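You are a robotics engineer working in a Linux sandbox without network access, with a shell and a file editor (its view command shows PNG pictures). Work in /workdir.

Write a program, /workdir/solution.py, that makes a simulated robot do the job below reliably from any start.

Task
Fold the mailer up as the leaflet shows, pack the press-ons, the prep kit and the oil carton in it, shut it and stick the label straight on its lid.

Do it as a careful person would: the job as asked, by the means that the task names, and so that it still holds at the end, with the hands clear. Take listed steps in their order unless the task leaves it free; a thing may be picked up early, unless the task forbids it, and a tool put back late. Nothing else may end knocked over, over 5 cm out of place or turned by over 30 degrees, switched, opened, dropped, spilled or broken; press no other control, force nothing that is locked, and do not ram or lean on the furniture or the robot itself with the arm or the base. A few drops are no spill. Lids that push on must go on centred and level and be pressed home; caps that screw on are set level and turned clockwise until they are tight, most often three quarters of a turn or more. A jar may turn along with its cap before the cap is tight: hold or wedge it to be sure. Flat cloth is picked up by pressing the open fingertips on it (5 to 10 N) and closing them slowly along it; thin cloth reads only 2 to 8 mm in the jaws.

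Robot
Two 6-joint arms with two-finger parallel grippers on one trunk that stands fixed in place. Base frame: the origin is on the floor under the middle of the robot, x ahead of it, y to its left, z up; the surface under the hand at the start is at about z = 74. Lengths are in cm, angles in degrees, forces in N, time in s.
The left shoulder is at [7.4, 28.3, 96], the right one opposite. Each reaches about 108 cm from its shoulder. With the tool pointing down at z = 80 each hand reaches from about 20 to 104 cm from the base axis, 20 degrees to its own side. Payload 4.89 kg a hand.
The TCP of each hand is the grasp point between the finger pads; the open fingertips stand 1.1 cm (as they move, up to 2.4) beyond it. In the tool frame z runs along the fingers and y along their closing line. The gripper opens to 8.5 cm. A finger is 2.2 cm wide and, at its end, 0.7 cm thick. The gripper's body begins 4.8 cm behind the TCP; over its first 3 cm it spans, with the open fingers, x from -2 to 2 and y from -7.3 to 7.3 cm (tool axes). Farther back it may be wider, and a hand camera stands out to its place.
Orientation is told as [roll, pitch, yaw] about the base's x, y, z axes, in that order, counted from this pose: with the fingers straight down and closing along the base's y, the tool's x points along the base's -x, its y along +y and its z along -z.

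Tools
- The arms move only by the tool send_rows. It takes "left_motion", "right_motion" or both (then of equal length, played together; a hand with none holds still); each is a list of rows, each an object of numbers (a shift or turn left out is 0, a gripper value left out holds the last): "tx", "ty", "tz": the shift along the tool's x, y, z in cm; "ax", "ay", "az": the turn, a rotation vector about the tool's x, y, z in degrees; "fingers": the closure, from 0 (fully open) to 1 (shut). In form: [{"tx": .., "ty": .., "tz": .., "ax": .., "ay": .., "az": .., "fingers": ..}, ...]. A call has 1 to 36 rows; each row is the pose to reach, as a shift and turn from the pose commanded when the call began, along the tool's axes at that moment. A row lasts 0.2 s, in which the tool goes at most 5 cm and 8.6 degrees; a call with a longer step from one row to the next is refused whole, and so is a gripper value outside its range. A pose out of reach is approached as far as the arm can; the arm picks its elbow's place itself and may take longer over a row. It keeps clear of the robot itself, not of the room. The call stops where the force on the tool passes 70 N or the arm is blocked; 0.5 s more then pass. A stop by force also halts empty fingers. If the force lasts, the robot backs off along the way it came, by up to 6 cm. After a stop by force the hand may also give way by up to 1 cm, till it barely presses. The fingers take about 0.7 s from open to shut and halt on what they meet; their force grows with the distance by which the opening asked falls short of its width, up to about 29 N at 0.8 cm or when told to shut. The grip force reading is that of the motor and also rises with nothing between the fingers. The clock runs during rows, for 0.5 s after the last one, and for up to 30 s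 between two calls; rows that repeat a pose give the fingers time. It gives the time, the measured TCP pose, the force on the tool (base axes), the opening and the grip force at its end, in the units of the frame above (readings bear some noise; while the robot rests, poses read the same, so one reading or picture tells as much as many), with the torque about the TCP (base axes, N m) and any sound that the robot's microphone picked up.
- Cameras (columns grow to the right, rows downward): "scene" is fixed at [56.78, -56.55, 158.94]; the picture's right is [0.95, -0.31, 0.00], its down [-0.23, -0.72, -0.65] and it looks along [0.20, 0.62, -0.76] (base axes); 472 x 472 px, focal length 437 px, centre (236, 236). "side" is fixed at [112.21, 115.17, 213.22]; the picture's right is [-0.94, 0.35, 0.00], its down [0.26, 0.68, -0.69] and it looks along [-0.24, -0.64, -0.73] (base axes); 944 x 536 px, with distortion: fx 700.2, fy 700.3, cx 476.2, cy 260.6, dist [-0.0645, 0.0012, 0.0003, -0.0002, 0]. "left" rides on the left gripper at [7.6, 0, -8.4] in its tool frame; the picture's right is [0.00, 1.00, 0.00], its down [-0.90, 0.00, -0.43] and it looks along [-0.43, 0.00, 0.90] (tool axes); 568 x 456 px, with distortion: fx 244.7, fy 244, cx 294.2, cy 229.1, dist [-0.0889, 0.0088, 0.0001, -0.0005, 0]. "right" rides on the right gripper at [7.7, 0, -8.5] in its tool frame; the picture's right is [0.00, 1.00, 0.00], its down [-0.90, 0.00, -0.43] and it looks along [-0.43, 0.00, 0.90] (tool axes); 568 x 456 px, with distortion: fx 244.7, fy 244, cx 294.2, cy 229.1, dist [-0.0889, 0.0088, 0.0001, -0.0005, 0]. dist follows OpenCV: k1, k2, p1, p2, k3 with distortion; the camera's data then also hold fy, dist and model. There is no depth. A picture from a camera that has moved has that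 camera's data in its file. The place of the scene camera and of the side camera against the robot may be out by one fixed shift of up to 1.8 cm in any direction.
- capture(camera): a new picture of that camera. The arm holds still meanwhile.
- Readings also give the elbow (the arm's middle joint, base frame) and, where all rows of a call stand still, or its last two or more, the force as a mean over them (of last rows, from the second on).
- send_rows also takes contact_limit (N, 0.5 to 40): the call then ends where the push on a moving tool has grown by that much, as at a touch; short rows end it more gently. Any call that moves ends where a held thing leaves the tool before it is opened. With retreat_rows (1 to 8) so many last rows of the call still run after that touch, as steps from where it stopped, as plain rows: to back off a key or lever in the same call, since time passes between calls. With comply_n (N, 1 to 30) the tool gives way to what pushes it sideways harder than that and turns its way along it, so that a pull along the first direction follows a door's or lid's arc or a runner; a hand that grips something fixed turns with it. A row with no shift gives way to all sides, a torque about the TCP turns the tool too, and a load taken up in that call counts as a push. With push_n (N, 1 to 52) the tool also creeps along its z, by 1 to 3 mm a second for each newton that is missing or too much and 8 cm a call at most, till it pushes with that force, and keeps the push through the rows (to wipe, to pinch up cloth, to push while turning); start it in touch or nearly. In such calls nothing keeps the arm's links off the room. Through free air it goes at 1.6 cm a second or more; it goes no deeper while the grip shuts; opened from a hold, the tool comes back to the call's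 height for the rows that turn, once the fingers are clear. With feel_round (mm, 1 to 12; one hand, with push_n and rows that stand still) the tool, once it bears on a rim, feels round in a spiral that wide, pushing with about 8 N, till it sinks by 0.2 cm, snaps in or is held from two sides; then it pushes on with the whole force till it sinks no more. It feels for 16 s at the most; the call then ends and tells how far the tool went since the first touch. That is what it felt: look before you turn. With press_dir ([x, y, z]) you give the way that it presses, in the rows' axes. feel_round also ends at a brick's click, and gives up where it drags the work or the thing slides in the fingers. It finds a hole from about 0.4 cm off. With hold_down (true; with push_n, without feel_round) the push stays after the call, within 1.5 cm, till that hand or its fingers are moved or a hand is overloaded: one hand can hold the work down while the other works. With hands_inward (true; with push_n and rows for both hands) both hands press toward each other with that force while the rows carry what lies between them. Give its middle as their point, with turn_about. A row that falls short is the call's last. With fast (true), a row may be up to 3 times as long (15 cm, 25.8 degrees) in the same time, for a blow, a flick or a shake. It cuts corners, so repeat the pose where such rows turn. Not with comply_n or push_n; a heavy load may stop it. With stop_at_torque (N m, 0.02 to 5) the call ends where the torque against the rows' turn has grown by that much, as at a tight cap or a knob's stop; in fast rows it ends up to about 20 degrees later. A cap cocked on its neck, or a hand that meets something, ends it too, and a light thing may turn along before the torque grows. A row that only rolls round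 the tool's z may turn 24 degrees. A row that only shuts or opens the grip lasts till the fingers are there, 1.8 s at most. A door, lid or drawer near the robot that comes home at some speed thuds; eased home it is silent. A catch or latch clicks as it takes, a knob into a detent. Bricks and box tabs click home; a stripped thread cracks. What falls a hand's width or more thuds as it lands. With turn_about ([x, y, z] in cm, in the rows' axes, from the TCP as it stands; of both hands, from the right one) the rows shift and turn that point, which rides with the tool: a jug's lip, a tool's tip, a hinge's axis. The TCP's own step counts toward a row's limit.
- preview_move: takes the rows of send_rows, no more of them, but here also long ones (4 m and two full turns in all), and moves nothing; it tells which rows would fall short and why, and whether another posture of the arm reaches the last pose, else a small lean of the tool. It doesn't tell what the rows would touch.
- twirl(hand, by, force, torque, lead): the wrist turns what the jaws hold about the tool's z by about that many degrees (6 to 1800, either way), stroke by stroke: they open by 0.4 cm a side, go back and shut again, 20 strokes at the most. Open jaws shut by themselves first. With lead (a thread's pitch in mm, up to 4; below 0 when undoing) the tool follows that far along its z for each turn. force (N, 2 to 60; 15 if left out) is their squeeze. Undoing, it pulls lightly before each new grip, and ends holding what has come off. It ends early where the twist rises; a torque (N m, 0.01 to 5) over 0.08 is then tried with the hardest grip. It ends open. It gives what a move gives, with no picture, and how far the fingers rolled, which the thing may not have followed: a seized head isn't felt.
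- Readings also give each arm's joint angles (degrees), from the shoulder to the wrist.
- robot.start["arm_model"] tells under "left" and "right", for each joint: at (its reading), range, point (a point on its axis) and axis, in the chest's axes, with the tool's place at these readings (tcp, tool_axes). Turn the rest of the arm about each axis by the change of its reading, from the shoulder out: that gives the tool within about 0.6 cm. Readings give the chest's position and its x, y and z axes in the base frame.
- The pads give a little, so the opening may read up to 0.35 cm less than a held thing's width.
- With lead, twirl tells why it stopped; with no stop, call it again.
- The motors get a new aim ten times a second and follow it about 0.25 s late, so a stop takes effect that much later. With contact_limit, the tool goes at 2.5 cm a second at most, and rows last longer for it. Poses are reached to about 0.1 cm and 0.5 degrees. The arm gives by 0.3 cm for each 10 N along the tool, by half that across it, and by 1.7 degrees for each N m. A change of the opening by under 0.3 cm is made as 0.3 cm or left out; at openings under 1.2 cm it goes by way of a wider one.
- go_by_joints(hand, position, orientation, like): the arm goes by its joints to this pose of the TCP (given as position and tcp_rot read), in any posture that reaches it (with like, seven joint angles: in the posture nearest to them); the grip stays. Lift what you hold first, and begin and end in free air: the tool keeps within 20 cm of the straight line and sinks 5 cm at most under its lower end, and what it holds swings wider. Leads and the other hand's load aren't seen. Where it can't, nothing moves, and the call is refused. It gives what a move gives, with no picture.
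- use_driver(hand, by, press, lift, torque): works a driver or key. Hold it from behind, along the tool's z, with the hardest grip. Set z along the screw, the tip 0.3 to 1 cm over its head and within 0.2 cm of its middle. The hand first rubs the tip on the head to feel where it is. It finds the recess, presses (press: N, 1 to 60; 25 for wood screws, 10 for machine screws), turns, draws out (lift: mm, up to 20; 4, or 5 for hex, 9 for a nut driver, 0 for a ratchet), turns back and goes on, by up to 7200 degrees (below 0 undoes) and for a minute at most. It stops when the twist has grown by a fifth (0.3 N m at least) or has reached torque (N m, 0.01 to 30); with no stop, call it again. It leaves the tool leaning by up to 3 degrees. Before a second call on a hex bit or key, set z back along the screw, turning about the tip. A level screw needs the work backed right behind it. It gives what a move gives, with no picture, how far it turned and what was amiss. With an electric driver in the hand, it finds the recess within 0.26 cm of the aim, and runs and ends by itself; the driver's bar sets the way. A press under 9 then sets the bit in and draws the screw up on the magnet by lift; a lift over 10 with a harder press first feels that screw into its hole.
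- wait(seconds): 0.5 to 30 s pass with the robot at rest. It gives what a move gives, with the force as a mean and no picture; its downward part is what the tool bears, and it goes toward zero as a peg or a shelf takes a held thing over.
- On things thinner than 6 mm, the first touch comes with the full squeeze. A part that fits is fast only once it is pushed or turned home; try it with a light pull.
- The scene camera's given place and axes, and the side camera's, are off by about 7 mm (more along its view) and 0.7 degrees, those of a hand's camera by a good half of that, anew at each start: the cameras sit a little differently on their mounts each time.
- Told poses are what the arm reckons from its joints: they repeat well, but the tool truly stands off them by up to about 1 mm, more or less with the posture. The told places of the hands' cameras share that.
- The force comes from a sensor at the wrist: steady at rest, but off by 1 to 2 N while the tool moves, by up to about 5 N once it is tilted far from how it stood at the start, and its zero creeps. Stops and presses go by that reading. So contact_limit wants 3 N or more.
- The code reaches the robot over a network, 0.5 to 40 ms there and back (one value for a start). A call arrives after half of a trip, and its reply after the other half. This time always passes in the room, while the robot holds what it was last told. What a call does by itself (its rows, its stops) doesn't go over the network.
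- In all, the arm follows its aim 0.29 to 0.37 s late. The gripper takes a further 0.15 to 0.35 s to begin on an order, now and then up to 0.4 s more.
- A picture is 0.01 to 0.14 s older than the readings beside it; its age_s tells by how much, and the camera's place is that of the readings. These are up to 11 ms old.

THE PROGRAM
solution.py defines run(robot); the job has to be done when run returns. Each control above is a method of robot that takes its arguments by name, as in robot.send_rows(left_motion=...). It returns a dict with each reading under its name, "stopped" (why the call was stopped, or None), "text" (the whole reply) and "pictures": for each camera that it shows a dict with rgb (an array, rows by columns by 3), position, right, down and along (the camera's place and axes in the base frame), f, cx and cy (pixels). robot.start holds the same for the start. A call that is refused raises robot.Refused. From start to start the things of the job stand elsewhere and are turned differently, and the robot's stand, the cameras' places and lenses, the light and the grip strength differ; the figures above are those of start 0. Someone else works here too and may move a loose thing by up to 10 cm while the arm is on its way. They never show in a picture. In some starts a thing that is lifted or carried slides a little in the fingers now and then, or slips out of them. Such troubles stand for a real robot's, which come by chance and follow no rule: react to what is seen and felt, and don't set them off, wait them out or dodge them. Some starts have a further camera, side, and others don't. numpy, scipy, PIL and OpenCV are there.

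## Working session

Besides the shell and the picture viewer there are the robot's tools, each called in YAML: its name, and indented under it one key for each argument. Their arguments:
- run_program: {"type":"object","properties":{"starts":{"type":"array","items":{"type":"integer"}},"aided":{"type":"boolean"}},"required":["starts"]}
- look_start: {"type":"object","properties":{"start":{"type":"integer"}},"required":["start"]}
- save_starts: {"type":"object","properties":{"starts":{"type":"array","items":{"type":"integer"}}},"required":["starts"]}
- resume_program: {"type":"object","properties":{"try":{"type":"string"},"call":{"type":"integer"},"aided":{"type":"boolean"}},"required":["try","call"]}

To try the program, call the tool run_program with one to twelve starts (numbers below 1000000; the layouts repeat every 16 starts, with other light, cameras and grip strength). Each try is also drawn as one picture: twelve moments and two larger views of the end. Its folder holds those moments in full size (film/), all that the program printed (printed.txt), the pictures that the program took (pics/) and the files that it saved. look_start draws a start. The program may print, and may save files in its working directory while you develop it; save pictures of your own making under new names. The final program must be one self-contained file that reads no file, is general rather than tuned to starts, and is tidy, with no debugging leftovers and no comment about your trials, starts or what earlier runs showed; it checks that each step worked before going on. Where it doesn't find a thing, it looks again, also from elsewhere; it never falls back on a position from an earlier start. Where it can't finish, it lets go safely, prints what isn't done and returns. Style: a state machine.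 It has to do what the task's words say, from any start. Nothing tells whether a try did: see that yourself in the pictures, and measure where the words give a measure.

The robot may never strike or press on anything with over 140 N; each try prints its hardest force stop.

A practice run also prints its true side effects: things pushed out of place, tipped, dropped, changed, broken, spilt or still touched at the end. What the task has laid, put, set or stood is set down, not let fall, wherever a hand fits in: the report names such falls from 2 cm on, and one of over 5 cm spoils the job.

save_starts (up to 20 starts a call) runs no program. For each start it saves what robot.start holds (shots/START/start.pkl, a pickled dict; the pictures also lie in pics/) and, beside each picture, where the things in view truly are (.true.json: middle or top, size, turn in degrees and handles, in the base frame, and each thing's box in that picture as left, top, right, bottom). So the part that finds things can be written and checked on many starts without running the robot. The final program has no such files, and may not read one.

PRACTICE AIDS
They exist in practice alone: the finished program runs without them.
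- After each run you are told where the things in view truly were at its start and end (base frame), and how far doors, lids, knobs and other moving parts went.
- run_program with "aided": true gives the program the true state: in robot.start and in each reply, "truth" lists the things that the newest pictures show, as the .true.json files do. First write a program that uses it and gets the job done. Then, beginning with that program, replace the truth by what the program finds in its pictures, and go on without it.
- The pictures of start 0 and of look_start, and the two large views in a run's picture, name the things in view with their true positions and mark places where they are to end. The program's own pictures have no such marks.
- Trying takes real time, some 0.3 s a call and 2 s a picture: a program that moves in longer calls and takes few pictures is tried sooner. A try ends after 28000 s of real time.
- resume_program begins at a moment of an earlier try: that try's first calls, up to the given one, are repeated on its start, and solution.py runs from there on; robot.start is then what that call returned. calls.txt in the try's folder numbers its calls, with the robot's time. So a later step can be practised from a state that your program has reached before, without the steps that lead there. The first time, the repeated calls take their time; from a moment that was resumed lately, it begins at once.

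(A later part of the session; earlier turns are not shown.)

```bash
cd /workdir && mkdir -p src && cat > src/a_geom.py <<'E'
"""Fold a mailer box, pack it, shut it and label it, with two arms and their cameras."""
import numpy as np
import cv2
from scipy.optimize import least_squares
from scipy.spatial.transform import Rotation

# ---------------------------------------------------------------- geometry

TABLE = 74.0
OPEN = 8.53
SIDE = {"left": 1, "right": -1}
OTHER = {"left": "right", "right": "left"}
X, Y, Z = np.eye(3)
DOWN = np.diag([-1.0, 1.0, -1.0])


def vec(*values):
    return np.array(values, float)


def unit(v):
    return np.asarray(v, float) / np.linalg.norm(v)


def sin(a):
    return np.sin(np.radians(a))


def cos(a):
    return np.cos(np.radians(a))


def wrap(a, period=360.0):
    return (a + period / 2) % period - period / 2


def rot(rotvec):
    """Rotation matrix of a rotation vector in degrees."""
    return cv2.Rodrigues(np.radians(np.asarray(rotvec, float)))[0]


def rotvec(R):
    return np.degrees(Rotation.from_matrix(R).as_rotvec())


def heading(v):
    return float(np.degrees(np.arctan2(v[1], v[0])))


def leaning(lean, towards):
    """The way the fingers point when the wrist leans by `lean` towards the heading `towards`."""
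    return -vec(sin(lean) * cos(towards), sin(lean) * sin(towards), cos(lean))


def axes(along, camera):
    """Tool axes with the fingers `along` and the hand camera on the side `camera`."""
    z = unit(along)
    x = unit(camera - z * (z @ camera))
    return np.c_[x, np.cross(z, x), z]


def tip_length(width):
    """How far the fingertips stand beyond the TCP at this opening."""
    return np.sqrt(5.75 ** 2 - (3.7 - (OPEN - width) / 2) ** 2) - 3.3


class Pose:
    """A hand's pose: the point between its fingertips, its axes and its opening."""

    def __init__(self, tip, R, width=0.0):
        self.tip, self.R, self.width = np.array(tip, float), R, float(width)

    @property
    def tcp(self):
        return self.tip - self.R[:, 2] * tip_length(self.width)

    def moved(self, shift):
        return Pose(self.tip + shift, self.R, self.width)

    def back(self, distance):
        return self.moved(-distance * self.R[:, 2])

    def opened(self, width):
        return Pose(self.tip, self.R, width)

    def turned(self, turn, about):
        Q = rot(turn)
        return Pose(about + Q @ (self.tip - about), Q @ self.R, self.width)

    def reach(self, direction):
        """How far the shut fingertips stand out from their middle in this direction."""
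        return 1.1 * abs(self.R[:, 0] @ direction) + 0.75 * abs(self.R[:, 1] @ direction)


class Frame:
    """A place and a turn on the table; z counts from the table top."""

    def __init__(self, x, y, yaw):
        self.origin, self.yaw, self.R = vec(x, y, TABLE), float(yaw), rot(yaw * Z)

    def point(self, p):
        return self.origin + np.asarray(p, float) @ self.R.T

    def local(self, p):
        return (np.asarray(p, float) - self.origin) @ self.R

    def pose(self, local):
        return Pose(self.point(local.tip), self.R @ local.R, local.width)


# ---------------------------------------------------------------- arm model

UPPER_ARM, FOREARM, WRIST_OFFSET, WRIST, TOOL = 42.5, 39.2, 13.4, 10.0, 24.2


def solve_arm(hand, pose):
    """Joint angles and the shoulder, elbow and wrist points for a pose, or None out of reach."""
    s = SIDE[hand]
    base, z = vec(6, 42 * s, 96), pose.R[:, 2]
    wrist = pose.tcp - TOOL * z - base
    radius = np.hypot(wrist[0], wrist[1])
    if radius < WRIST_OFFSET + 5:
        return None
    pan = np.arctan2(wrist[1], wrist[0]) + s * np.arcsin(WRIST_OFFSET / radius)
    ahead = vec(np.cos(pan), np.sin(pan), 0)
    across = s * vec(ahead[1], -ahead[0], 0)
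    link = s * np.cross(across, z)
    if np.linalg.norm(link) < 0.2:
        return None
    link = unit(link)
    end = wrist - WRIST * link
    x, y = end @ ahead, end[2]
    bend = (x * x + y * y - UPPER_ARM ** 2 - FOREARM ** 2) / (2 * UPPER_ARM * FOREARM)
    if abs(bend) > 1:
        return None
    q3 = np.arccos(bend)
    q2 = np.arctan2(x, y) - np.arctan2(FOREARM * np.sin(q3), UPPER_ARM + FOREARM * bend)
    q4 = q2 + q3 + np.arctan2(link[2], link @ ahead)
    q6 = -s * np.arctan2(link @ pose.R[:, 1], -link @ pose.R[:, 0])
    joints = np.degrees([-s * pan, q2, q3, q4, np.arccos(z @ across), q6])
    elbow = base + UPPER_ARM * (np.sin(q2) * ahead + np.cos(q2) * Z)
    return joints, (base, elbow, base + end - WRIST_OFFSET * across, base + end, base + wrist)


def reach_margin(hand, pose):
    """Degrees left to the nearest joint limit; negative where the pose can't be taken."""
    arm = solve_arm(hand, pose)
    if arm is None:
        return -90.0
    q = arm[0]
    return min(q[2] - 12, 155 - q[2], q[3] + 60, 265 - q[3], q[4] - 15, 165 - q[4], 172 - abs(q[5]))


def spheres(hand, pose):
    """Rows of x, y, z, radius that cover a hand and its arm."""
    finger = pose.width / 2
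    tool = vec([0, finger + 0.3, 0.6, 1.2], [0, -finger - 0.3, 0.6, 1.2], [0, finger + 1.2, -2.4, 1.8],
               [0, -finger - 1.2, -2.4, 1.8], [0, 4.6, -6.5, 2.3], [0, -4.6, -6.5, 2.3], [0, 0, -7, 3.0],
               [0, 0, -11, 4.2], [-4.2, 0, -9.7, 2.4], [8.4, 0, -9.4, 2.3], [5.3, 0, -11, 1.5], [0, 0, -17, 4.4])
    tool[:, :3] = pose.tcp + tool[:, :3] @ pose.R.T
    arm = solve_arm(hand, pose)
    if arm is None:
        return tool
    _, elbow, first, second, third = arm[1]
    links = [elbow + u * (first - elbow) for u in np.linspace(0, 1, 7)] + [second, third]
    return np.vstack([tool, np.c_[links, np.full(len(links), 6.0)]])


def gap(a, b):
    """The least distance between two sets of spheres."""
    if not len(a) or not len(b):
        return np.inf
    return float((np.linalg.norm(a[:, None, :3] - b[None, :, :3], axis=2) - a[:, None, 3] - b[None, :, 3]).min())


def blend(a, b, u):
    return Pose(a.tip + u * (b.tip - a.tip), a.R @ rot(u * rotvec(a.R.T @ b.R)), a.width + u * (b.width - a.width))


def sweep(hand, a, b):
    """Poses along the straight line from a to b, rolling the way round that the wrist's range allows."""
    za, zb = a.R[:, 2], b.R[:, 2]
    cross = np.cross(za, zb)
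    swing = np.degrees(np.arctan2(np.linalg.norm(cross), za @ zb)) * cross / max(np.linalg.norm(cross), 1e-9)
    short = rotvec((rot(swing) @ a.R).T @ b.R)[2]
    ways = []
    for roll in (short, short - 360 * np.sign(short)):
        n = 1 + int(max(np.linalg.norm(b.tip - a.tip) / 4.2, np.hypot(np.linalg.norm(swing), roll) / 7.8))
        way = [Pose(a.tip + u * (b.tip - a.tip), rot(u * swing) @ a.R @ rot(u * roll * Z),
                    a.width + u * (b.width - a.width)) for u in np.arange(1, n + 1) / n]
        rolls = [arm[0][5] for arm in (solve_arm(hand, p) for p in [a] + way) if arm]
        if len(rolls) < 2 or np.abs(np.diff(rolls)).max() < 180:
            return way
        ways.append(way)
    return ways[0]
E
cat > src/b_hands.py <<'E'


# ---------------------------------------------------------------- moving the hands

class Failure(Exception):
    """A step could not be done."""


class Hands:
    """Both arms: keeps the poses last asked for and the latest readings."""

    def __init__(self, robot):
        self.robot, self.state = robot, robot.start
        self.aim = {hand: self.pose(hand) for hand in SIDE}

    def read(self, reply):
        self.state = reply
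        return reply

    def width(self, hand):
        return float(np.clip(self.state[hand + "_width"], 0, OPEN))

    def force(self, hand):
        return np.array(self.state[hand + "_ft_force"], float)

    def pose(self, hand):
        R = Rotation.from_euler("xyz", self.state[hand + "_tcp_rot"], degrees=True).as_matrix() @ DOWN
        width = self.width(hand)
        return Pose(np.array(self.state[hand + "_position"]) + R[:, 2] * tip_length(width), R, width)

    def settle(self, hand):
        """Takes the measured pose as the one asked for."""
        now, width = self.pose(hand), self.aim[hand].width
        self.aim[hand] = Pose(now.tcp + now.R[:, 2] * tip_length(width), now.R, width)

    def move(self, hand, way, **options):
        return self.move_both({hand: way}, **options)

    def move_both(self, ways, step=3.0, turn=7.8, stay=0, **options):
        """Goes through the poses, at most `step` cm and `turn` degrees a row. Tells why it stopped, or None."""
        ways = {hand: [way] if isinstance(way, Pose) else list(way) for hand, way in ways.items()}
        rows = {hand: [] for hand in ways}
        last = {hand: self.aim[hand] for hand in ways}
        for i in range(max(map(len, ways.values()))):
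            goal = {hand: way[min(i, len(way) - 1)] for hand, way in ways.items()}
            n = max(1, *(int(np.ceil(max(np.linalg.norm(goal[h].tcp - last[h].tcp) / step,
                                         np.linalg.norm(rotvec(last[h].R.T @ goal[h].R)) / turn) - 1e-6))
                         for h in ways))
            for hand in ways:
                rows[hand] += [blend(last[hand], goal[hand], j / n) for j in range(1, n + 1)]
            last = goal
        for hand in ways:
            rows[hand] += rows[hand][-1:] * stay
        for i in range(0, max(map(len, rows.values())), 36):
            motions = {hand + "_motion": [self._row(hand, p) for p in rows[hand][i:i + 36]] for hand in ways}
            stopped = self.read(self.robot.send_rows(**motions, **options))["stopped"]
            for hand in ways:
                self.aim[hand] = rows[hand][i:i + 36][-1]
                if stopped or "push_n" in options:
                    self.settle(hand)
            if stopped:
                return stopped
        return None

    def _row(self, hand, pose):
        start = self.aim[hand]
        values = [*start.R.T @ (pose.tcp - start.tcp), *rotvec(start.R.T @ pose.R), np.clip(1 - pose.width / OPEN, 0, 1)]
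        return dict(zip(("tx", "ty", "tz", "ax", "ay", "az", "fingers"), map(float, values)))

    def glide(self, hand, *poses, step=4.5):
        """A move through free air."""
        way, last = [], self.aim[hand]
        for pose in poses:
            way += sweep(hand, last, pose)
            last = pose
        stopped = self.move(hand, way, step=step)
        self.settle(hand)
        return stopped

    def travel(self, hand, goal, height):
        """Up to `height` over the table, across, and down to the goal."""
        now = self.aim[hand]
        top = TABLE + height
        return self.glide(hand, now.moved(Z * max(0, top - now.tip[2])), goal.moved(Z * max(0, top - goal.tip[2])), goal)

    def grip(self, hand, width):
        """Opens or shuts the fingers, keeping their tips at the same depth."""
        goal = self.aim[hand].opened(width)
        n = 1 + int(abs(width - self.aim[hand].width) / 1.5)
        self.move(hand, [blend(self.aim[hand], goal, j / n) for j in range(1, n + 1)], stay=3)
        return self.width(hand)

    def touch(self, hand, goal, force=4.0, step=0.25):
        """Goes towards the goal till the hand meets something. Tells whether it did."""
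        return self.move(hand, goal, step=step, contact_limit=force) is not None

    def push(self, hand, direction, force, way=None, **options):
        aim = self.aim[hand]
        return self.move(hand, way or aim, push_n=force, press_dir=[float(v) for v in aim.R.T @ direction], **options)

    def hold_down(self, hand, force):
        self.push(hand, -Z, force, stay=4, hold_down=True)

    def wait(self, seconds):
        self.read(self.robot.wait(seconds=seconds))

    def picture(self, camera):
        return self.robot.capture(camera=camera)["pictures"][camera]
E
cat > dev/aid.py <<'E'


TRUTH = {}
def _note(o):
    t = o.get('truth')
    if t:
        t = t['things'] if isinstance(t, dict) else t
        for x in TRUTH.values(): x['fresh'] = False
        for x in t: TRUTH[x['name']] = dict(x, fresh=True)
_read = Hands.read
def _rd(self, reply):
    _note(reply)
    if reply.get('stopped'): print('   STOP', reply['stopped'][:70])
    NCALL[0] += 1
    return _read(self, reply)
Hands.read = _rd
NCALL = [0]
def short(n):
    n = n.split()[1:]
    return n[0] if len(n) == 1 else ''.join(w[0] for w in n)
def ang(n): return next(x['now'] for x in TRUTH.values() if 'now' in x and short(x['name']) == n)
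def truebox():
    m = TRUTH['mailer']; return Frame(m['centre'][0], m['centre'][1], m['yaw'])
def say(H, tag, M=None, hands='', only=None):
    out = f"[{tag}] c{NCALL[0]} t={H.state['clock']:.0f} "
    for h in [h for h in SIDE if h[0] in hands]:
        tip, F = H.pose(h).tip, H.force(h)
        if M: tip, F = M.local(tip), F @ M.R
        out += f"{h[0].upper()}{np.round(tip, 2).tolist()} F{np.round(F, 1).tolist()} w{H.width(h):.2f} ".replace(', ', ',')
    m = TRUTH['mailer']
    a = [f"{short(x['name'])}={x['now']:.0f}" for x in TRUTH.values() if 'now' in x and x['fresh'] and (short(x['name']) in only.split() if only else abs(x['now']) > 1.5)]
    print(out + f"| {m['centre']} {m['yaw']:.0f} t{m['tilt']} | " + ' '.join(sorted(a)))
def snap(H, *cams):
    for c in cams:
        o = H.robot.capture(camera=c); _note(o); NCALL[0] += 1
def start(robot):
    _note(robot.start); return Hands(robot)
E
cat > dev/mk.sh <<'E'
#!/bin/bash
# usage: mk.sh files... < script ; builds a dev solution.py
cd /workdir; cat src/a_geom.py src/b_hands.py "$@" dev/aid.py - > solution.py; python3 -m py_compile solution.py
E
chmod +x dev/mk.sh
cat > src/c_fold.py <<'E'


# ---------------------------------------------------------------- the mailer's measures

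BOARD = 0.3
FLOOR_X, FLOOR_Y = 9.33, 5.87
WALL = 6.5
EAR_X = 9.0


def wall_up(end, angle):
    """The way up along the front (end -1) or back (end 1) wall that is folded by this angle."""
    return vec(0, end * cos(angle), sin(angle))


def wall_out(end, angle):
    return vec(0, end * sin(angle), -cos(angle))


def wall_point(end, angle, x, up):
    return vec(x, end * FLOOR_Y, BOARD / 2) + up * wall_up(end, angle)


def against(point, out, R):
    """Shut fingers whose tips touch a panel's face at `point` of its middle plane; `out` is the face's normal."""
    pose = Pose(point, R)
    return pose.moved(out * (BOARD / 2 + pose.reach(out)))


def pin(H, hand, pose, force):
    """Comes down on the card with the fingertips and keeps pressing it on the table."""
    rest = pose.moved(Z * (TABLE + BOARD + pose.reach(Z) - pose.tip[2]))
    H.travel(hand, rest.moved(1.0 * Z), 14)
    H.touch(hand, rest.moved(-0.8 * Z))
    H.hold_down(hand, force)


def unpin(H, hand):
    H.glide(hand, H.aim[hand].moved(3.0 * Z), step=1.5)


def raise_front_wall(H, box, holder, hold, lifter, R, x):
    pin(H, holder, box.pose(hold), 45)
    edge = FLOOR_Y + WALL + 1.1
    H.travel(lifter, box.pose(Pose([x, -edge - 1.0, 0.8], R)), 14)
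    H.touch(lifter, box.pose(Pose([x, -edge - 1.0, -0.3], R)), 3.0, 0.1)
    level = box.local(H.pose(lifter).tip)[2]
    print('level', level)
    H.move(lifter, [box.pose(Pose([x, -edge - 1.0, level + 0.06], R)), box.pose(Pose([x, -edge + 0.05, level + 0.06], R))], step=0.25)
    before = 0
    for angle in (0, 10, 20, 30, 40, 50, 60):
        shift = box.R @ (WALL * (wall_up(-1, angle) - wall_up(-1, before)))
        H.push(lifter, -box.R @ wall_up(-1, before), 16, H.aim[lifter].moved(shift), step=0.2, stay=0 if angle else 3)
        before = angle
        say(H, angle, box, lifter[0], 'fw')
    # the wall's edge now slides up the fingers while they push it over
    way = [against(wall_point(-1, 90, x, 4.6), wall_out(-1, 90), R)]
    way += [against(wall_point(-1, a, x, 4.2), wall_out(-1, a), R).moved(-1.0 * sin(a - 90) * wall_up(-1, a)) for a in range(100, 131, 10)]
    way = [box.pose(p) for p in way]
    H.move(lifter, way, step=0.6, stay=25)
    say(H, 'over', box, lifter[0], 'fw lfe rfe')
    H.glide(lifter, way[1], box.pose(Pose([x, -11, 5.5], R)), step=1.5)
    unpin(H, holder)


def wall_pinch(x, angle, lean, camera=None):
    """Fingers astride the front wall, leaning along it by `lean`."""
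    up = wall_up(-1, angle)
    side = -np.sign(lean) if camera is None else camera
    return Pose(wall_point(-1, angle, x, 3.7), axes(-cos(lean) * up - sin(lean) * X, side * X), 3.0)


def take_wall(H, hand, box, pinch):
    pose = box.pose(pinch)
    H.travel(hand, pose.back(5.5), 14)
    H.move(hand, pose, step=1.5)
    return H.grip(hand, 0)


def leave_wall(H, hand):
    H.grip(hand, 2.5)
    H.glide(hand, H.aim[hand].back(6), step=2.0)


def carry(H, hand, box, goal, pinch, height, tilt, end_tilt=0):
    held = pinch.opened(0)
    hinge = wall_point(-1, 0, 0, 0)
    raised = held.turned(tilt * X, hinge).moved(height * Z)
    H.move(hand, [box.pose(held.turned(tilt * X, hinge).moved(0.8 * Z)), box.pose(raised)], step=1.5, turn=4)
    turn = wrap(goal.yaw - box.yaw)
    n = 1 + int(abs(turn) / 10)
    way = [Frame(*(box.origin + u * (goal.origin - box.origin))[:2], box.yaw + u * turn).pose(raised) for u in np.arange(1, n + 1) / n]
    H.move(hand, way, step=2.5, turn=6)
    H.move(hand, [goal.pose(held.turned(max(tilt, end_tilt) * X, hinge).moved(0.8 * Z)), goal.pose(held.turned(end_tilt * X, hinge))], step=1.5, turn=4)


def raise_back_wall(H, box, pinch):
    R = axes(leaning(52, 90), Z)
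    x = -5.0
    H.travel("left", box.pose(Pose([x, 34, 1.6], R)), 14)
    H.move("left", box.pose(Pose([x, 27.5, 1.6], R)), step=1.5)
    say(H, 'under', box, 'l')
    H.move("right", box.pose(pinch.opened(0).turned(8 * X, wall_point(-1, 0, 0, 0))), turn=3)
    leave_wall(H, "right")
    say(H, 'left it', box, 'l')
    pin(H, "right", box.pose(Pose([-11.8, -1.0, 0], axes(leaning(45, 180), Z), 2.5)), 25)
    say(H, 'pinned', box, 'lr')
    def at(a):
        r = np.interp(a, [70, 130], [21.5, 9.5])
        return box.pose(against(wall_point(1, a, x, r), wall_out(1, a), R))
    for a0, a1 in ((15, 45), (50, 75), (80, 105), (110, 133)):
        H.move("left", [at(a) for a in np.linspace(a0, a1, 7)], step=1.5, stay=25 if a1 > 130 else 0)
        say(H, a1, box, 'l')
    H.glide("left", at(115), at(95), box.pose(Pose([x, 16, 17], R)), step=2.0)
    unpin(H, "right")
    H.glide("right", H.aim["right"].back(8))
E
dev/mk.sh src/c_fold.py <<'E'
def run(robot):
    H = start(robot); box = truebox()
    raise_front_wall(H, box, 'left', Pose([2, 3, 0], axes(leaning(45, 150), Z)), 'right', axes(-Z, -Y), 3.5)
    say(H, 'front')
    H.travel('left', Pose([55, 35, 100], DOWN), 20)
    box = truebox(); goal = Frame(63, -10, 0)
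    pinch = wall_pinch(2.5, 80, 0, -1)
    print(take_wall(H, 'right', box, pinch)); say(H, 'pinched', box, 'r')
    carry(H, 'right', box, goal, pinch, 10, 8, 20); say(H, 'carried', goal, 'r')
    snap(H, 'scene')
    raise_back_wall(H, goal, pinch)
    say(H, 'back')
E
```

```text
(no output)
```

run_program:
  starts: [6]
  aided: true

```text
start 6: the program ran to its end; ended at 111 s after 40 calls; force stops 1, the hardest at 70 N; side effects: none; picture: runs/013_start6/film.png
truly, at the start (base frame, cm): mailer middle [60.0, -4.8, 74.1], turned -90.0 degrees; press-ons middle [89.5, 20.9, 74.8], turned -73.0 degrees; mailer inside top [60.4, -4.8, 74.3], turned -90.0 degrees; prep kit middle [70.0, 26.8, 74.8], turned -135.0 degrees; oil carton middle [57.3, 30.6, 74.9], turned 19.0 degrees; label middle [70.9, -39.2, 81.5], turned -85.0 degrees; mailer right back ear middle [69.1, -16.4, 74.1], turned to 0.0 degrees (shut 90.0, open 0.0); label feeder middle [73.7, -39.0, 77.7], turned -85.0 degrees; mailer right inner wall middle [60.0, -24.5, 74.1], turned to 0.0 degrees (shut 90.0, open 0.0); mailer right wall top middle [60.0, -21.0, 74.1], turned to 0.0 degrees (shut 90.0, open 0.0); mailer right outer wall middle [60.0, -17.4, 74.1], turned to -0.0 degrees (shut 90.0, open 0.0); mailer right lid wing middle [78.2, -15.4, 74.1], turned to 0.0 degrees (shut 90.0, open 0.0); mailer left inner wall middle [60.0, 14.9, 74.1], turned to 0.0 degrees (shut 90.0, open 0.0); mailer back wall middle [69.2, -4.8, 74.1], turned to -0.0 degrees (shut 90.0, open 0.0); mailer right front ear middle [51.0, -16.4, 74.1], turned to -0.0 degrees (shut 90.0, open 0.0); mailer left wall top middle [60.0, 11.4, 74.1], turned to 0.0 degrees (shut 90.0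, open 0.0)
truly, at the end (base frame, cm): mailer middle [61.1, -4.8, 74.2], turned -89.0 degrees; press-ons middle [89.5, 20.9, 74.8], turned -73.0 degrees; mailer inside top [61.5, -4.8, 74.3], turned -89.0 degrees; prep kit middle [70.0, 26.8, 74.8], turned -135.0 degrees; oil carton middle [57.3, 30.6, 74.9], turned 19.0 degrees; label middle [70.9, -39.2, 81.5], turned -85.0 degrees; mailer front wall middle [52.0, -5.0, 74.2], turned to -0.0 degrees (shut 90.0, open 0.0); mailer right front ear middle [52.3, -16.6, 74.2], turned to 0.1 degrees (shut 90.0, open 0.0); mailer left outer wall middle [60.9, 7.8, 74.2], turned to 0.0 degrees (shut 90.0, open 0.0); mailer left wall top middle [60.8, 11.4, 74.2], turned to -0.0 degrees (shut 90.0, open 0.0); mailer left front ear middle [51.9, 6.6, 74.2], turned to 0.2 degrees (shut 90.0, open 0.0); mailer left inner wall middle [60.7, 14.9, 74.2], turned to -0.0 degrees (shut 90.0, open 0.0); mailer right outer wall middle [61.4, -17.4, 74.2], turned to 0.0 degrees (shut 90.0, open 0.0); mailer left back ear middle [69.9, 7.0, 74.2], turned to 0.0 degrees (shut 90.0, open 0.0); mailer right wall top middle [61.4, -21.0, 74.2], turned to -0.0 degrees (shut 90.0, open 0.0); mailer right inner wall middle [61.5, -24.5, 74.2], turned to -0.0 degrees (shut 90.0, open 0.0)
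truly, parts that move: mailer right back ear turns from 90 (shut) to 0 (open) degrees: 0 at the start, 0 to 0.2 on the way, 0.2 at the end; mailer right inner wall turns from 90 (shut) to 0 (open) degrees: 0 at the start, 0 to 0 on the way, -0 at the end; mailer right wall top turns from 90 (shut) to 0 (open) degrees: 0 at the start, 0 to 0 on the way, -0 at the end; mailer right outer wall turns from 90 (shut) to 0 (open) degrees: -0 at the start, -0 to 0.1 on the way, 0 at the end; mailer right lid wing turns from 90 (shut) to 0 (open) degrees: 0 at the start, 0 to 0 on the way, 0 at the end; mailer left inner wall turns from 90 (shut) to 0 (open) degrees: 0 at the start, 0 to 0 on the way, -0 at the end; mailer back wall turns from 90 (shut) to 0 (open) degrees: -0 at the start, -0 to 0.1 on the way, -0 at the end; mailer right front ear turns from 90 (shut) to 0 (open) degrees: -0 at the start, -0 to 0.1 on the way, 0.1 at the end
   STOP stopped in row 7 (left hand): the force on the tool changed by as much
   STOP stopped in row 11 (right hand): the force on the tool changed by as mu
level -0.002170285804382388
   STOP stopped in row 4 (left hand): the force on the tool passed its limit a
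[0] c7 t=17 R[3.55,-13.15,0.01] F[-0.4,-0.3,0.1] w0.00 | [60.4, -4.8, 74.1] -89 t0 | fw=0
[10] c8 t=19 R[3.5,-11.13,1.12] F[-0.3,0.2,-0.7] w0.00 | [61.1, -4.8, 74.1] -89 t0 | fw=1
[20] c9 t=21 R[3.52,-8.4,1.73] F[-0.2,-0.5,0.2] w0.00 | [61.1, -4.8, 74.1] -89 t0 | fw=1
[30] c10 t=23 R[3.55,-5.92,2.02] F[-0.3,-0.4,-1.0] w0.00 | [61.1, -4.8, 74.1] -89 t0 | fw=1
[40] c11 t=25 R[3.49,-3.33,1.87] F[-0.3,-0.3,-0.5] w0.00 | [61.1, -4.8, 74.1] -89 t0 | fw=1
[50] c12 t=26 R[3.52,-0.8,1.23] F[-0.5,-0.1,-0.1] w0.00 | [61.1, -4.8, 74.1] -89 t0 | fw=1
[60] c13 t=28 R[3.45,1.64,0.27] F[-0.3,-3.5,5.1] w0.00 | [61.1, -4.8, 74.1] -89 t0 | fw=1
[over] c15 t=41 R[3.55,-4.4,3.28] F[-0.0,-0.6,-0.6] w0.00 | [61.1, -4.8, 74.1] -89 t0 | fw=1 lfe=0 rfe=0
[front] c17 t=44 | [61.1, -4.8, 74.1] -89 t0 | 
0.0
[pinched] c21 t=56 R[2.53,-6.45,3.79] F[-0.2,-0.2,-0.1] w0.00 | [61.1, -4.8, 74.1] -89 t0 | 
[carried] c24 t=65 R[2.55,-7.69,3.4] F[-1.1,0.2,1.5] w0.00 | [61.1, -4.8, 74.1] -89 t0 | 
[under] c27 t=71 L[-5.04,27.53,1.56] F[-1.0,2.2,-0.7] w0.00 | [61.1, -4.8, 74.1] -89 t0 | 
[left it] c30 t=76 L[-5.05,27.55,1.56] F[-1.0,2.4,-0.6] w0.00 | [61.1, -4.8, 74.1] -89 t0 | 
   STOP stopped in row 7 (right hand): the force on the tool changed by as muc
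[pinned] c33 t=87 L[-5.08,27.55,1.58] F[-1.2,1.9,-0.9] w0.00 R[-11.76,-0.96,1.01] F[-2.8,0.5,23.1] w2.55 | [61.1, -4.8, 74.2] -89 t0 | 
[45] c34 t=90 L[-5.09,21.95,14.45] F[-1.2,2.2,-0.9] w0.00 | [61.1, -4.8, 74.2] -89 t0 | 
[75] c35 t=94 L[-5.17,12.12,19.58] F[-0.7,2.5,-0.8] w0.00 | [61.1, -4.8, 74.2] -89 t0 | 
[105] c36 t=97 L[-5.11,2.67,14.2] F[-1.4,2.2,-0.1] w0.00 | [61.1, -4.8, 74.2] -89 t0 | 
[133] c37 t=105 L[-5.12,-0.42,7.12] F[-1.4,2.3,-0.6] w0.00 | [61.1, -4.8, 74.2] -89 t0 | 
[back] c40 t=111 | [61.1, -4.8, 74.2] -89 t0 |
```

```bash
cd /workdir && head -c 2500 runs/013_start6/calls.txt
```

```text
1 3.7 s send_rows
2 5.6 s send_rows
3 7.3 s send_rows
4 11.4 s send_rows
5 14.1 s send_rows
6 16.0 s send_rows
7 17.1 s send_rows
8 19.0 s send_rows
9 20.9 s send_rows
10 22.8 s send_rows
11 24.6 s send_rows
12 26.5 s send_rows
13 28.4 s send_rows
14 37.1 s send_rows
15 40.6 s send_rows
16 42.5 s send_rows
17 43.5 s send_rows
18 47.4 s send_rows
19 52.1 s send_rows
20 53.6 s send_rows
21 56.3 s send_rows
22 58.8 s send_rows
23 63.0 s send_rows
24 65.3 s send_rows
25 65.3 s capture
26 69.6 s send_rows
27 71.3 s send_rows
28 72.7 s send_rows
29 75.0 s send_rows
30 76.5 s send_rows
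31 83.2 s send_rows
32 85.1 s send_rows
33 86.8 s send_rows
34 90.4 s send_rows
35 94.5 s send_rows
36 97.4 s send_rows
37 104.7 s send_rows
38 108.2 s send_rows
39 110.1 s send_rows
40 111.1 s send_rows
```

```bash
cd /workdir && python3 - <<'E'
import re
s=open('src/c_fold.py').read()
s=s.replace("""    pin(H, holder, box.pose(hold), 45)
""","""    pin(H, holder, box.pose(hold), 38)
    say(H, 'pin', box, 'lr', 'fw')
""").replace("""    before = 0
""","""    before = 0
    say(H, 'edge', box, 'lr', 'fw')
""").replace("say(H, angle, box, lifter[0], 'fw')","say(H, angle, box, 'lr', 'fw')")
open('src/c_fold.py','w').write(s)
E
dev/mk.sh src/c_fold.py <<'E'
def run(robot):
    H = start(robot); box = truebox()
    raise_front_wall(H, box, 'left', Pose([2, 3, 0], axes(leaning(45, 150), Z)), 'right', axes(-Z, -Y), 3.5)
    say(H, 'front')
    if ang('fw') < 60: return
    H.travel('left', Pose([55, 35, 100], DOWN), 20)
    box = truebox(); goal = Frame(63, -10, 0)
    pinch = wall_pinch(2.5, 80, 0, -1)
    print(take_wall(H, 'right', box, pinch)); say(H, 'pinched', box, 'r')
    carry(H, 'right', box, goal, pinch, 10, 8, 20); say(H, 'carried', goal, 'r')
    snap(H, 'scene')
    raise_back_wall(H, goal, pinch)
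    say(H, 'back')
E
```

```text
(no output)
```

run_program:
  starts: [6]
  aided: true

```text
start 6: the program ran to its end; ended at 108 s after 40 calls; force stops 0; side effects: none; picture: runs/014_start6/film.png
truly, at the start (base frame, cm): mailer middle [60.0, -4.8, 74.1], turned -90.0 degrees; press-ons middle [89.5, 20.9, 74.8], turned -73.0 degrees; mailer inside top [60.4, -4.8, 74.3], turned -90.0 degrees; prep kit middle [70.0, 26.8, 74.8], turned -135.0 degrees; oil carton middle [57.3, 30.6, 74.9], turned 19.0 degrees; label middle [70.9, -39.2, 81.5], turned -85.0 degrees; mailer right back ear middle [69.1, -16.4, 74.1], turned to 0.0 degrees (shut 90.0, open 0.0); label feeder middle [73.7, -39.0, 77.7], turned -85.0 degrees; mailer right inner wall middle [60.0, -24.5, 74.1], turned to 0.0 degrees (shut 90.0, open 0.0); mailer right wall top middle [60.0, -21.0, 74.1], turned to 0.0 degrees (shut 90.0, open 0.0); mailer right outer wall middle [60.0, -17.4, 74.1], turned to -0.0 degrees (shut 90.0, open 0.0); mailer right lid wing middle [78.2, -15.4, 74.1], turned to 0.0 degrees (shut 90.0, open 0.0); mailer left inner wall middle [60.0, 14.9, 74.1], turned to 0.0 degrees (shut 90.0, open 0.0); mailer back wall middle [69.2, -4.8, 74.1], turned to -0.0 degrees (shut 90.0, open 0.0); mailer right front ear middle [51.0, -16.4, 74.1], turned to -0.0 degrees (shut 90.0, open 0.0); mailer left wall top middle [60.0, 11.4, 74.1], turned to 0.0 degrees (shut 90.0, open 0.0)
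truly, at the end (base frame, cm): mailer middle [62.9, -9.9, 74.1], turned 0.0 degrees; press-ons middle [89.5, 20.9, 74.8], turned -73.0 degrees; mailer inside top [62.9, -9.5, 74.3], turned 0.0 degrees; prep kit middle [70.0, 26.8, 74.8], turned -135.0 degrees; oil carton middle [57.3, 30.6, 74.9], turned 19.0 degrees; label middle [70.9, -39.2, 81.5], turned -85.0 degrees; mailer left inner wall middle [43.2, -9.9, 74.2], turned to 0.0 degrees (shut 90.0, open 0.0); mailer left wall top middle [46.7, -9.9, 74.2], turned to 0.6 degrees (shut 90.0, open 0.0); mailer left front ear middle [51.3, -16.8, 77.1], turned to 0.0 degrees (shut 90.0, open 0.0); mailer left outer wall middle [50.3, -9.9, 74.2], turned to 0.0 degrees (shut 90.0, open 0.0); mailer left back ear middle [51.3, -0.9, 74.2], turned to 0.0 degrees (shut 90.0, open 0.0); mailer lid middle [62.9, 8.3, 74.2], turned to 0.0 degrees (shut 90.0, open 0.0); mailer left lid wing middle [52.3, 8.3, 74.2], turned to 0.0 degrees (shut 90.0, open 0.0); mailer back wall middle [62.9, -0.7, 74.1], turned to -0.0 degrees (shut 90.0, open 0.0); mailer tuck flap middle [62.8, 16.9, 74.2], turned to 0.4 degrees (shut 90.0, open 0.0); mailer front wall middle [62.9, -16.8, 77.2], turned to 71.8 degrees (shut 90.0, open 0.0)
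truly, parts that move: mailer right back ear turns from 90 (shut) to 0 (open) degrees: 0 at the start, 0 to 0.1 on the way, 0.1 at the end; mailer right inner wall turns from 90 (shut) to 0 (open) degrees: 0 at the start, 0 to 0 on the way, -0 at the end; mailer right wall top turns from 90 (shut) to 0 (open) degrees: 0 at the start, 0 to 0 on the way, -0 at the end; mailer right outer wall turns from 90 (shut) to 0 (open) degrees: -0 at the start, -0 to 0.6 on the way, 0.1 at the end; mailer right lid wing turns from 90 (shut) to 0 (open) degrees: 0 at the start, 0 to 0.1 on the way, 0.1 at the end; mailer left inner wall turns from 90 (shut) to 0 (open) degrees: 0 at the start, 0 to 0 on the way, 0 at the end; mailer back wall turns from 90 (shut) to 0 (open) degrees: -0 at the start, -0.1 to 0.7 on the way, -0 at the end; mailer right front ear turns from 90 (shut) to 0 (open) degrees: -0 at the start, -0 to -0 on the way, 0 at the end
s much
[pin] c3 t=7 L[1.97,3.0,0.98] F[-6.3,-11.2,37.4] w0.00 R[20.08,9.34,28.6] F[-0.2,-0.1,-0.4] w8.53 | [60.0, -4.8, 74.1] -90 t0 | fw=-0
   STOP stopped in row 11 (right hand): the force on the tool changed by as mu
level 0.017844470885876262
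[edge] c6 t=16 L[1.99,3.04,0.98] F[-5.8,-10.2,36.8] w0.00 R[3.38,-13.44,0.1] F[-0.1,-0.5,-0.4] w0.00 | [60.1, -4.8, 74.1] -90 t0 | fw=-0
[0] c7 t=18 L[1.91,3.27,0.98] F[-5.0,-4.5,36.8] w0.00 R[3.47,-13.13,0.01] F[1.8,-12.2,2.7] w0.00 | [60.3, -4.8, 74.1] -90 t0 | fw=-0
[10] c8 t=19 L[1.94,3.35,0.99] F[-4.6,-1.7,36.2] w0.00 R[3.51,-12.97,0.89] F[2.3,-13.1,-0.6] w0.00 | [60.4, -4.8, 74.1] -89 t0 | fw=8
[20] c9 t=21 L[1.94,3.39,0.99] F[-5.5,-1.4,37.0] w0.00 R[3.52,-12.64,2.12] F[2.0,-15.1,0.0] w0.00 | [60.4, -4.8, 74.1] -89 t0 | fw=19
[30] c10 t=23 L[1.93,3.4,1.01] F[-5.6,-0.8,38.1] w0.00 R[3.53,-12.16,3.19] F[2.1,-14.1,2.3] w0.00 | [60.5, -4.8, 74.1] -89 t0 | fw=29
[40] c11 t=25 L[1.93,3.41,1.01] F[-5.7,-0.4,37.9] w0.00 R[3.5,-11.38,4.31] F[3.5,-12.9,5.4] w0.00 | [60.5, -4.8, 74.1] -89 t0 | fw=41
[50] c12 t=27 L[1.93,3.42,1.01] F[-5.6,-0.4,37.9] w0.00 R[3.52,-10.38,5.26] F[2.1,-11.3,7.6] w0.00 | [60.5, -4.8, 74.1] -89 t0 | fw=53
[60] c13 t=29 L[1.93,3.42,1.01] F[-5.4,-0.6,38.1] w0.00 R[3.5,-9.34,5.91] F[3.6,-7.9,8.1] w0.00 | [60.5, -4.8, 74.1] -89 t0 | fw=64
[over] c15 t=38 R[3.36,-4.2,3.27] F[-2.0,-2.6,2.9] w0.00 | [60.5, -4.8, 74.1] -89 t0 | fw=128 lfe=0 rfe=0
[front] c17 t=41 | [60.4, -4.8, 74.1] -89 t0 | fw=74
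0.28
[pinched] c21 t=54 R[2.5,-6.54,3.96] F[-0.4,-0.9,1.9] w0.28 | [60.4, -4.8, 74.2] -89 t0 | fw=80
[carried] c24 t=64 R[2.51,-7.68,3.51] F[-1.2,0.2,2.7] w0.28 | [63.0, -9.9, 74.2] 0 t0 | fw=60
[under] c27 t=70 L[-4.94,27.46,1.55] F[-1.1,2.1,-0.7] w0.00 | [62.9, -9.8, 74.2] 0 t0 | fw=60
[left it] c30 t=75 L[-4.95,27.47,1.55] F[-0.9,2.4,-0.6] w0.00 | [62.9, -9.9, 74.2] 0 t0 | fw=72
   STOP stopped in row 7 (right hand): the force on the tool changed by as muc
[pinned] c33 t=85 L[-4.97,27.48,1.57] F[-1.1,2.1,-1.0] w0.00 R[-11.84,-1.0,1.03] F[-2.5,-1.2,25.4] w2.55 | [62.9, -9.9, 74.2] 0 t0 | fw=72
[45] c34 t=89 L[-5.01,21.94,14.45] F[-0.7,2.4,-0.9] w0.00 | [62.9, -9.9, 74.2] 0 t0 | fw=72
[75] c35 t=92 L[-5.0,12.17,19.65] F[-1.1,2.1,-1.2] w0.00 | [62.9, -9.9, 74.1] 0 t0 | fw=72
[105] c36 t=95 L[-4.88,2.69,14.32] F[-1.2,2.2,-1.4] w0.00 | [62.9, -9.9, 74.1] 0 t0 | fw=72
[133] c37 t=103 L[-4.9,-0.41,7.23] F[-1.1,2.3,-0.4] w0.00 | [62.9, -9.9, 74.1] 0 t0 | fw=72
[back] c40 t=108 | [62.9, -9.9, 74.1] 0 t0 | fw=72
```

View /workdir/runs/014_start6/film.png

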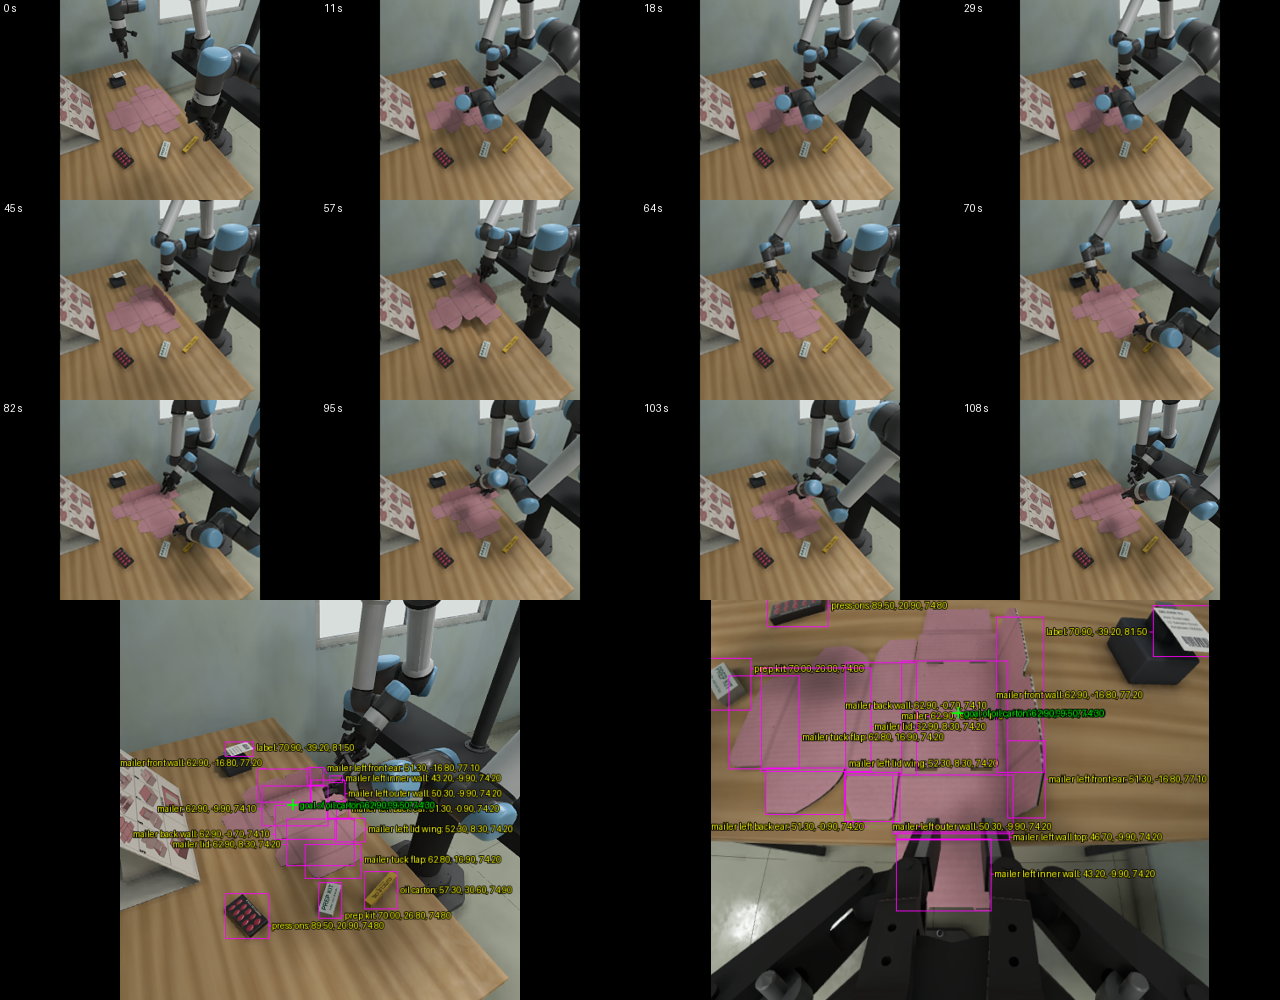

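```bash
cd /workdir
python3 - <<'E'
s=open('src/c_fold.py').read()
i=s.index('def carry(')
s=s[:i]+'''def slide(H, hand, box, goal, pinch):
    held = pinch.opened(0)
    turn = wrap(goal.yaw - box.yaw)
    n = 1 + int(abs(turn) / 10)
    way = [Frame(*(box.origin + u * (goal.origin - box.origin))[:2], box.yaw + u * turn).pose(held.moved(0.5 * Z)) for u in np.arange(n + 1) / n]
    H.move(hand, way + [goal.pose(held)], step=2.5, turn=6)


def rolled(pinch, side, angle):
    """The pinch that lifts this side of the blank by rolling it about its other end."""
    return pinch.opened(0).turned(-side * angle * Y, vec(-side * 23.0, 0, 0))


def raise_back_wall(H, box, pinch):
    R = axes(leaning(55, 180), -Y)

    def at(angle):
        finger = Pose(wall_point(1, angle, -13.75, 13.6) + 1.25 * wall_out(1, angle), R)
        return box.pose(finger.back(-2.1))

    H.move("right", box.pose(rolled(pinch, -1, 9)), step=1.0)
    say(H, 'rolled', box, 'r')
    under = box.pose(Pose([-12.0, 19.4, 1.5], R))
    H.travel("left", under.moved(-5 * box.R[:, 0]), 14)
    H.move("left", under, step=1.5)
    H.move("right", box.pose(rolled(pinch, -1, 1)), step=1.0)
    say(H, 'under', box, 'l')
    leave_wall(H, "right")
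    say(H, 'left it', box, 'l')
    pin(H, "right", box.pose(Pose([-2, 0, 0], axes(leaning(35, 0), -Y))), 25)
    say(H, 'pinned', box, 'lr')
    H.move("left", [at(a) for a in np.linspace(20, 78, 10)], step=1.0, stay=10)
    say(H, 'stage1', box, 'l')
    H.move("left", [at(a) for a in np.linspace(70, 35, 5)], step=2.0)
    say(H, 'back', box, 'l')
    unpin(H, "right")
    H.glide("right", H.aim["right"].back(10))
    pin(H, "right", box.pose(Pose([13.5, -1.0, 0], axes(leaning(45, 0), Z), 5.0)), 30)
    say(H, 'pinned', box, 'lr')
    H.move("left", [at(a) for a in np.linspace(40, 131, 14)], step=1.5, stay=25)
    say(H, 'stage2', box, 'l')
    H.move("left", [at(a) for a in np.linspace(120, 60, 7)], step=2.0)
    H.glide("left", H.aim["left"].back(8))
    unpin(H, "right")
    H.glide("right", H.aim["right"].back(8))


def fold_ear(H, hand, box, side, end, wall):
    R = axes(leaning(55, 90 - 90 * side), -Y)
    hinge = wall_point(end, wall, side * EAR_X, 2.0)

    def at(angle):
        along = side * cos(angle) * X - sin(angle) * wall_out(end, wall)
        out = side * sin(angle) * X + cos(angle) * wall_out(end, wall)
        return box.pose(against(hinge + 3.8 * along, out, R))

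    start = at(0).moved(1.2 * end * box.R[:, 1])
    H.travel(hand, start.back(6), 12)
    H.move(hand, start, step=2.0)
    for a0, a1 in ((0, 30), (40, 90), (100, 155)):
        H.move(hand, [at(a) for a in np.linspace(a0, a1, 6)], step=0.7, stay=25 if a1 > 120 else 0)
        say(H, f'ear{a1}', box, hand[0])
    H.move(hand, [at(a) for a in np.linspace(140, 65, 6)], step=1.5)
    H.glide(hand, H.aim[hand].back(8))
    say(H, f'ear done', box, hand[0])
'''
open('src/c_fold.py','w').write(s)
E
dev/mk.sh src/c_fold.py <<'E'
def run(robot):
    H = start(robot); box = truebox()
    H.travel('left', Pose([55, 35, 100], DOWN), 20)
    goal = Frame(60, -5, -90)
    pinch = wall_pinch(2.5, 78, 20, -1)
    print(take_wall(H, 'right', box, pinch)); say(H, 'pinched', box, 'r')
    slide(H, 'right', box, goal, pinch); say(H, 'carried', goal, 'r')
    raise_back_wall(H, goal, pinch)
    say(H, 'back')
    if ang('bw') < 60: return
    box = truebox()
    for hand, side in (('left', -1), ('right', 1)):
        pinch = wall_pinch(-4.5 * side, 85, -35 * side)
        print(take_wall(H, OTHER[hand], box, pinch)); say(H, 'pinched', box, OTHER[hand][0])
        fold_ear(H, hand, box, side, -1, 85)
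        fold_ear(H, hand, box, side, 1, 75)
        leave_wall(H, OTHER[hand])
        H.glide(OTHER[hand], H.aim[OTHER[hand]].back(5))
E
```

```text
(no output)
```

resume_program:
  try: "014_start6"
  call: 17
  aided: true

```text
start 6: the program ran to its end; ended at 112 s after 27 calls; force stops 0; side effects: none; picture: runs/015_start6/film.png
truly, at the start (base frame, cm): mailer middle [60.0, -4.8, 74.1], turned -90.0 degrees; press-ons middle [89.5, 20.9, 74.8], turned -73.0 degrees; mailer inside top [60.4, -4.8, 74.3], turned -90.0 degrees; prep kit middle [70.0, 26.8, 74.8], turned -135.0 degrees; oil carton middle [57.3, 30.6, 74.9], turned 19.0 degrees; label middle [70.9, -39.2, 81.5], turned -85.0 degrees; mailer right back ear middle [69.1, -16.4, 74.1], turned to 0.0 degrees (shut 90.0, open 0.0); label feeder middle [73.7, -39.0, 77.7], turned -85.0 degrees; mailer right inner wall middle [60.0, -24.5, 74.1], turned to 0.0 degrees (shut 90.0, open 0.0); mailer right wall top middle [60.0, -21.0, 74.1], turned to 0.0 degrees (shut 90.0, open 0.0); mailer right outer wall middle [60.0, -17.4, 74.1], turned to -0.0 degrees (shut 90.0, open 0.0); mailer right lid wing middle [78.2, -15.4, 74.1], turned to 0.0 degrees (shut 90.0, open 0.0); mailer left inner wall middle [60.0, 14.9, 74.1], turned to 0.0 degrees (shut 90.0, open 0.0); mailer back wall middle [69.2, -4.8, 74.1], turned to -0.0 degrees (shut 90.0, open 0.0); mailer right front ear middle [51.0, -16.4, 74.1], turned to -0.0 degrees (shut 90.0, open 0.0); mailer left wall top middle [60.0, 11.4, 74.1], turned to 0.0 degrees (shut 90.0, open 0.0)
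truly, at the end (base frame, cm): mailer middle [60.1, -5.5, 74.2], turned -92.0 degrees; press-ons middle [89.5, 20.9, 74.8], turned -73.0 degrees; mailer inside top [60.5, -5.5, 74.3], turned -92.0 degrees; prep kit middle [70.0, 26.8, 74.8], turned -135.0 degrees; oil carton middle [57.3, 30.6, 74.9], turned 19.0 degrees; label middle [70.9, -39.2, 81.5], turned -85.0 degrees; mailer right inner wall middle [59.5, -25.2, 74.2], turned to 0.4 degrees (shut 90.0, open 0.0); mailer right wall top middle [59.6, -21.7, 74.2], turned to 1.0 degrees (shut 90.0, open 0.0); mailer right outer wall middle [59.7, -18.1, 74.2], turned to -0.0 degrees (shut 90.0, open 0.0); mailer right front ear middle [52.9, -16.9, 77.1], turned to 0.0 degrees (shut 90.0, open 0.0); mailer right back ear middle [68.7, -17.4, 74.2], turned to 0.0 degrees (shut 90.0, open 0.0); mailer left back ear middle [69.4, 5.8, 74.2], turned to 0.0 degrees (shut 90.0, open 0.0); mailer left lid wing middle [78.6, 4.5, 74.6], turned to 10.9 degrees (shut 90.0, open 0.0); mailer left inner wall middle [60.6, 14.2, 74.2], turned to -0.0 degrees (shut 90.0, open 0.0); mailer left wall top middle [60.5, 10.7, 74.2], turned to -0.0 degrees (shut 90.0, open 0.0); label feeder middle [73.7, -39.0, 77.7], turned -85.0 degrees
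truly, parts that move: mailer right back ear turns from 90 (shut) to 0 (open) degrees: 0 at the start, 0 to 0 on the way, 0 at the end; mailer right inner wall turns from 90 (shut) to 0 (open) degrees: 0 at the start, 0 to 0.5 on the way, 0.4 at the end; mailer right wall top turns from 90 (shut) to 0 (open) degrees: 0 at the start, 0 to 1 on the way, 1 at the end; mailer right outer wall turns from 90 (shut) to 0 (open) degrees: -0 at the start, -0.1 to 2 on the way, -0 at the end; mailer right lid wing turns from 90 (shut) to 0 (open) degrees: 0 at the start, 0 to 1.4 on the way, 1.4 at the end; mailer left inner wall turns from 90 (shut) to 0 (open) degrees: 0 at the start, 0 to 0 on the way, -0 at the end; mailer back wall turns from 90 (shut) to 0 (open) degrees: -0 at the start, -0 to 8.3 on the way, 0.5 at the end; mailer right front ear turns from 90 (shut) to 0 (open) degrees: -0 at the start, -0 to -0 on the way, 0 at the end
0.28
[pinched] c4 t=54 R[2.48,-6.66,3.8] F[-0.8,-0.2,2.4] w0.28 | [60.4, -4.8, 74.1] -89 t0 | fw=78
[carried] c5 t=55 R[2.54,-6.69,3.84] F[-1.5,-1.1,1.1] w0.28 | [60.0, -5.0, 74.2] -90 t0 | fw=78
[rolled] c6 t=56 R[3.34,-6.69,6.97] F[-1.4,-1.6,0.9] w0.28 | [60.0, -5.3, 77.4] -90 t9 | fw=74 row=2
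[under] c9 t=62 L[-12.04,19.38,1.41] F[-3.2,-1.8,-1.4] w0.00 | [60.0, -5.1, 75.2] -91 t6 | fw=84 llw=4
[left it] c11 t=66 L[-12.01,19.39,1.41] F[-2.2,-1.3,-1.1] w0.00 | [60.1, -5.3, 75.0] -91 t7 | fw=73 llw=2
   STOP stopped in row 8 (right hand): the force on the tool changed by as muc
[pinned] c14 t=74 L[-12.02,19.36,1.4] F[-2.2,-0.9,-2.4] w0.00 R[-1.94,0.09,0.39] F[-0.5,-4.9,24.7] w0.00 | [60.0, -5.5, 74.1] -92 t0 | bw=8 fw=73 lid=4 llw=12
[stage1] c15 t=81 L[-12.05,9.89,11.92] F[-2.0,-0.8,-0.6] w0.00 | [60.0, -5.5, 74.1] -92 t0 | fw=73 llw=11
[back] c16 t=83 L[-12.09,17.67,5.64] F[-2.0,-0.9,-0.5] w0.00 | [60.0, -5.5, 74.1] -92 t0 | fw=73 llw=11
   STOP stopped in row 7 (right hand): the force on the tool changed by as muc
[pinned] c21 t=94 L[-12.09,17.65,5.66] F[-1.9,-1.0,-0.8] w0.00 R[13.53,-0.94,0.99] F[-1.3,-5.5,31.7] w5.12 | [60.0, -5.5, 74.1] -92 t0 | fw=73 llw=11
[stage2] c23 t=106 L[-12.12,-2.15,9.93] F[-2.3,-0.7,-0.9] w0.00 | [60.1, -5.5, 74.1] -92 t0 | fw=73
   STOP stopped in row 2 (right hand): the held thing left the tool; the comma
[back] c27 t=112 | [60.1, -5.5, 74.2] -92 t0 | llw=11
```

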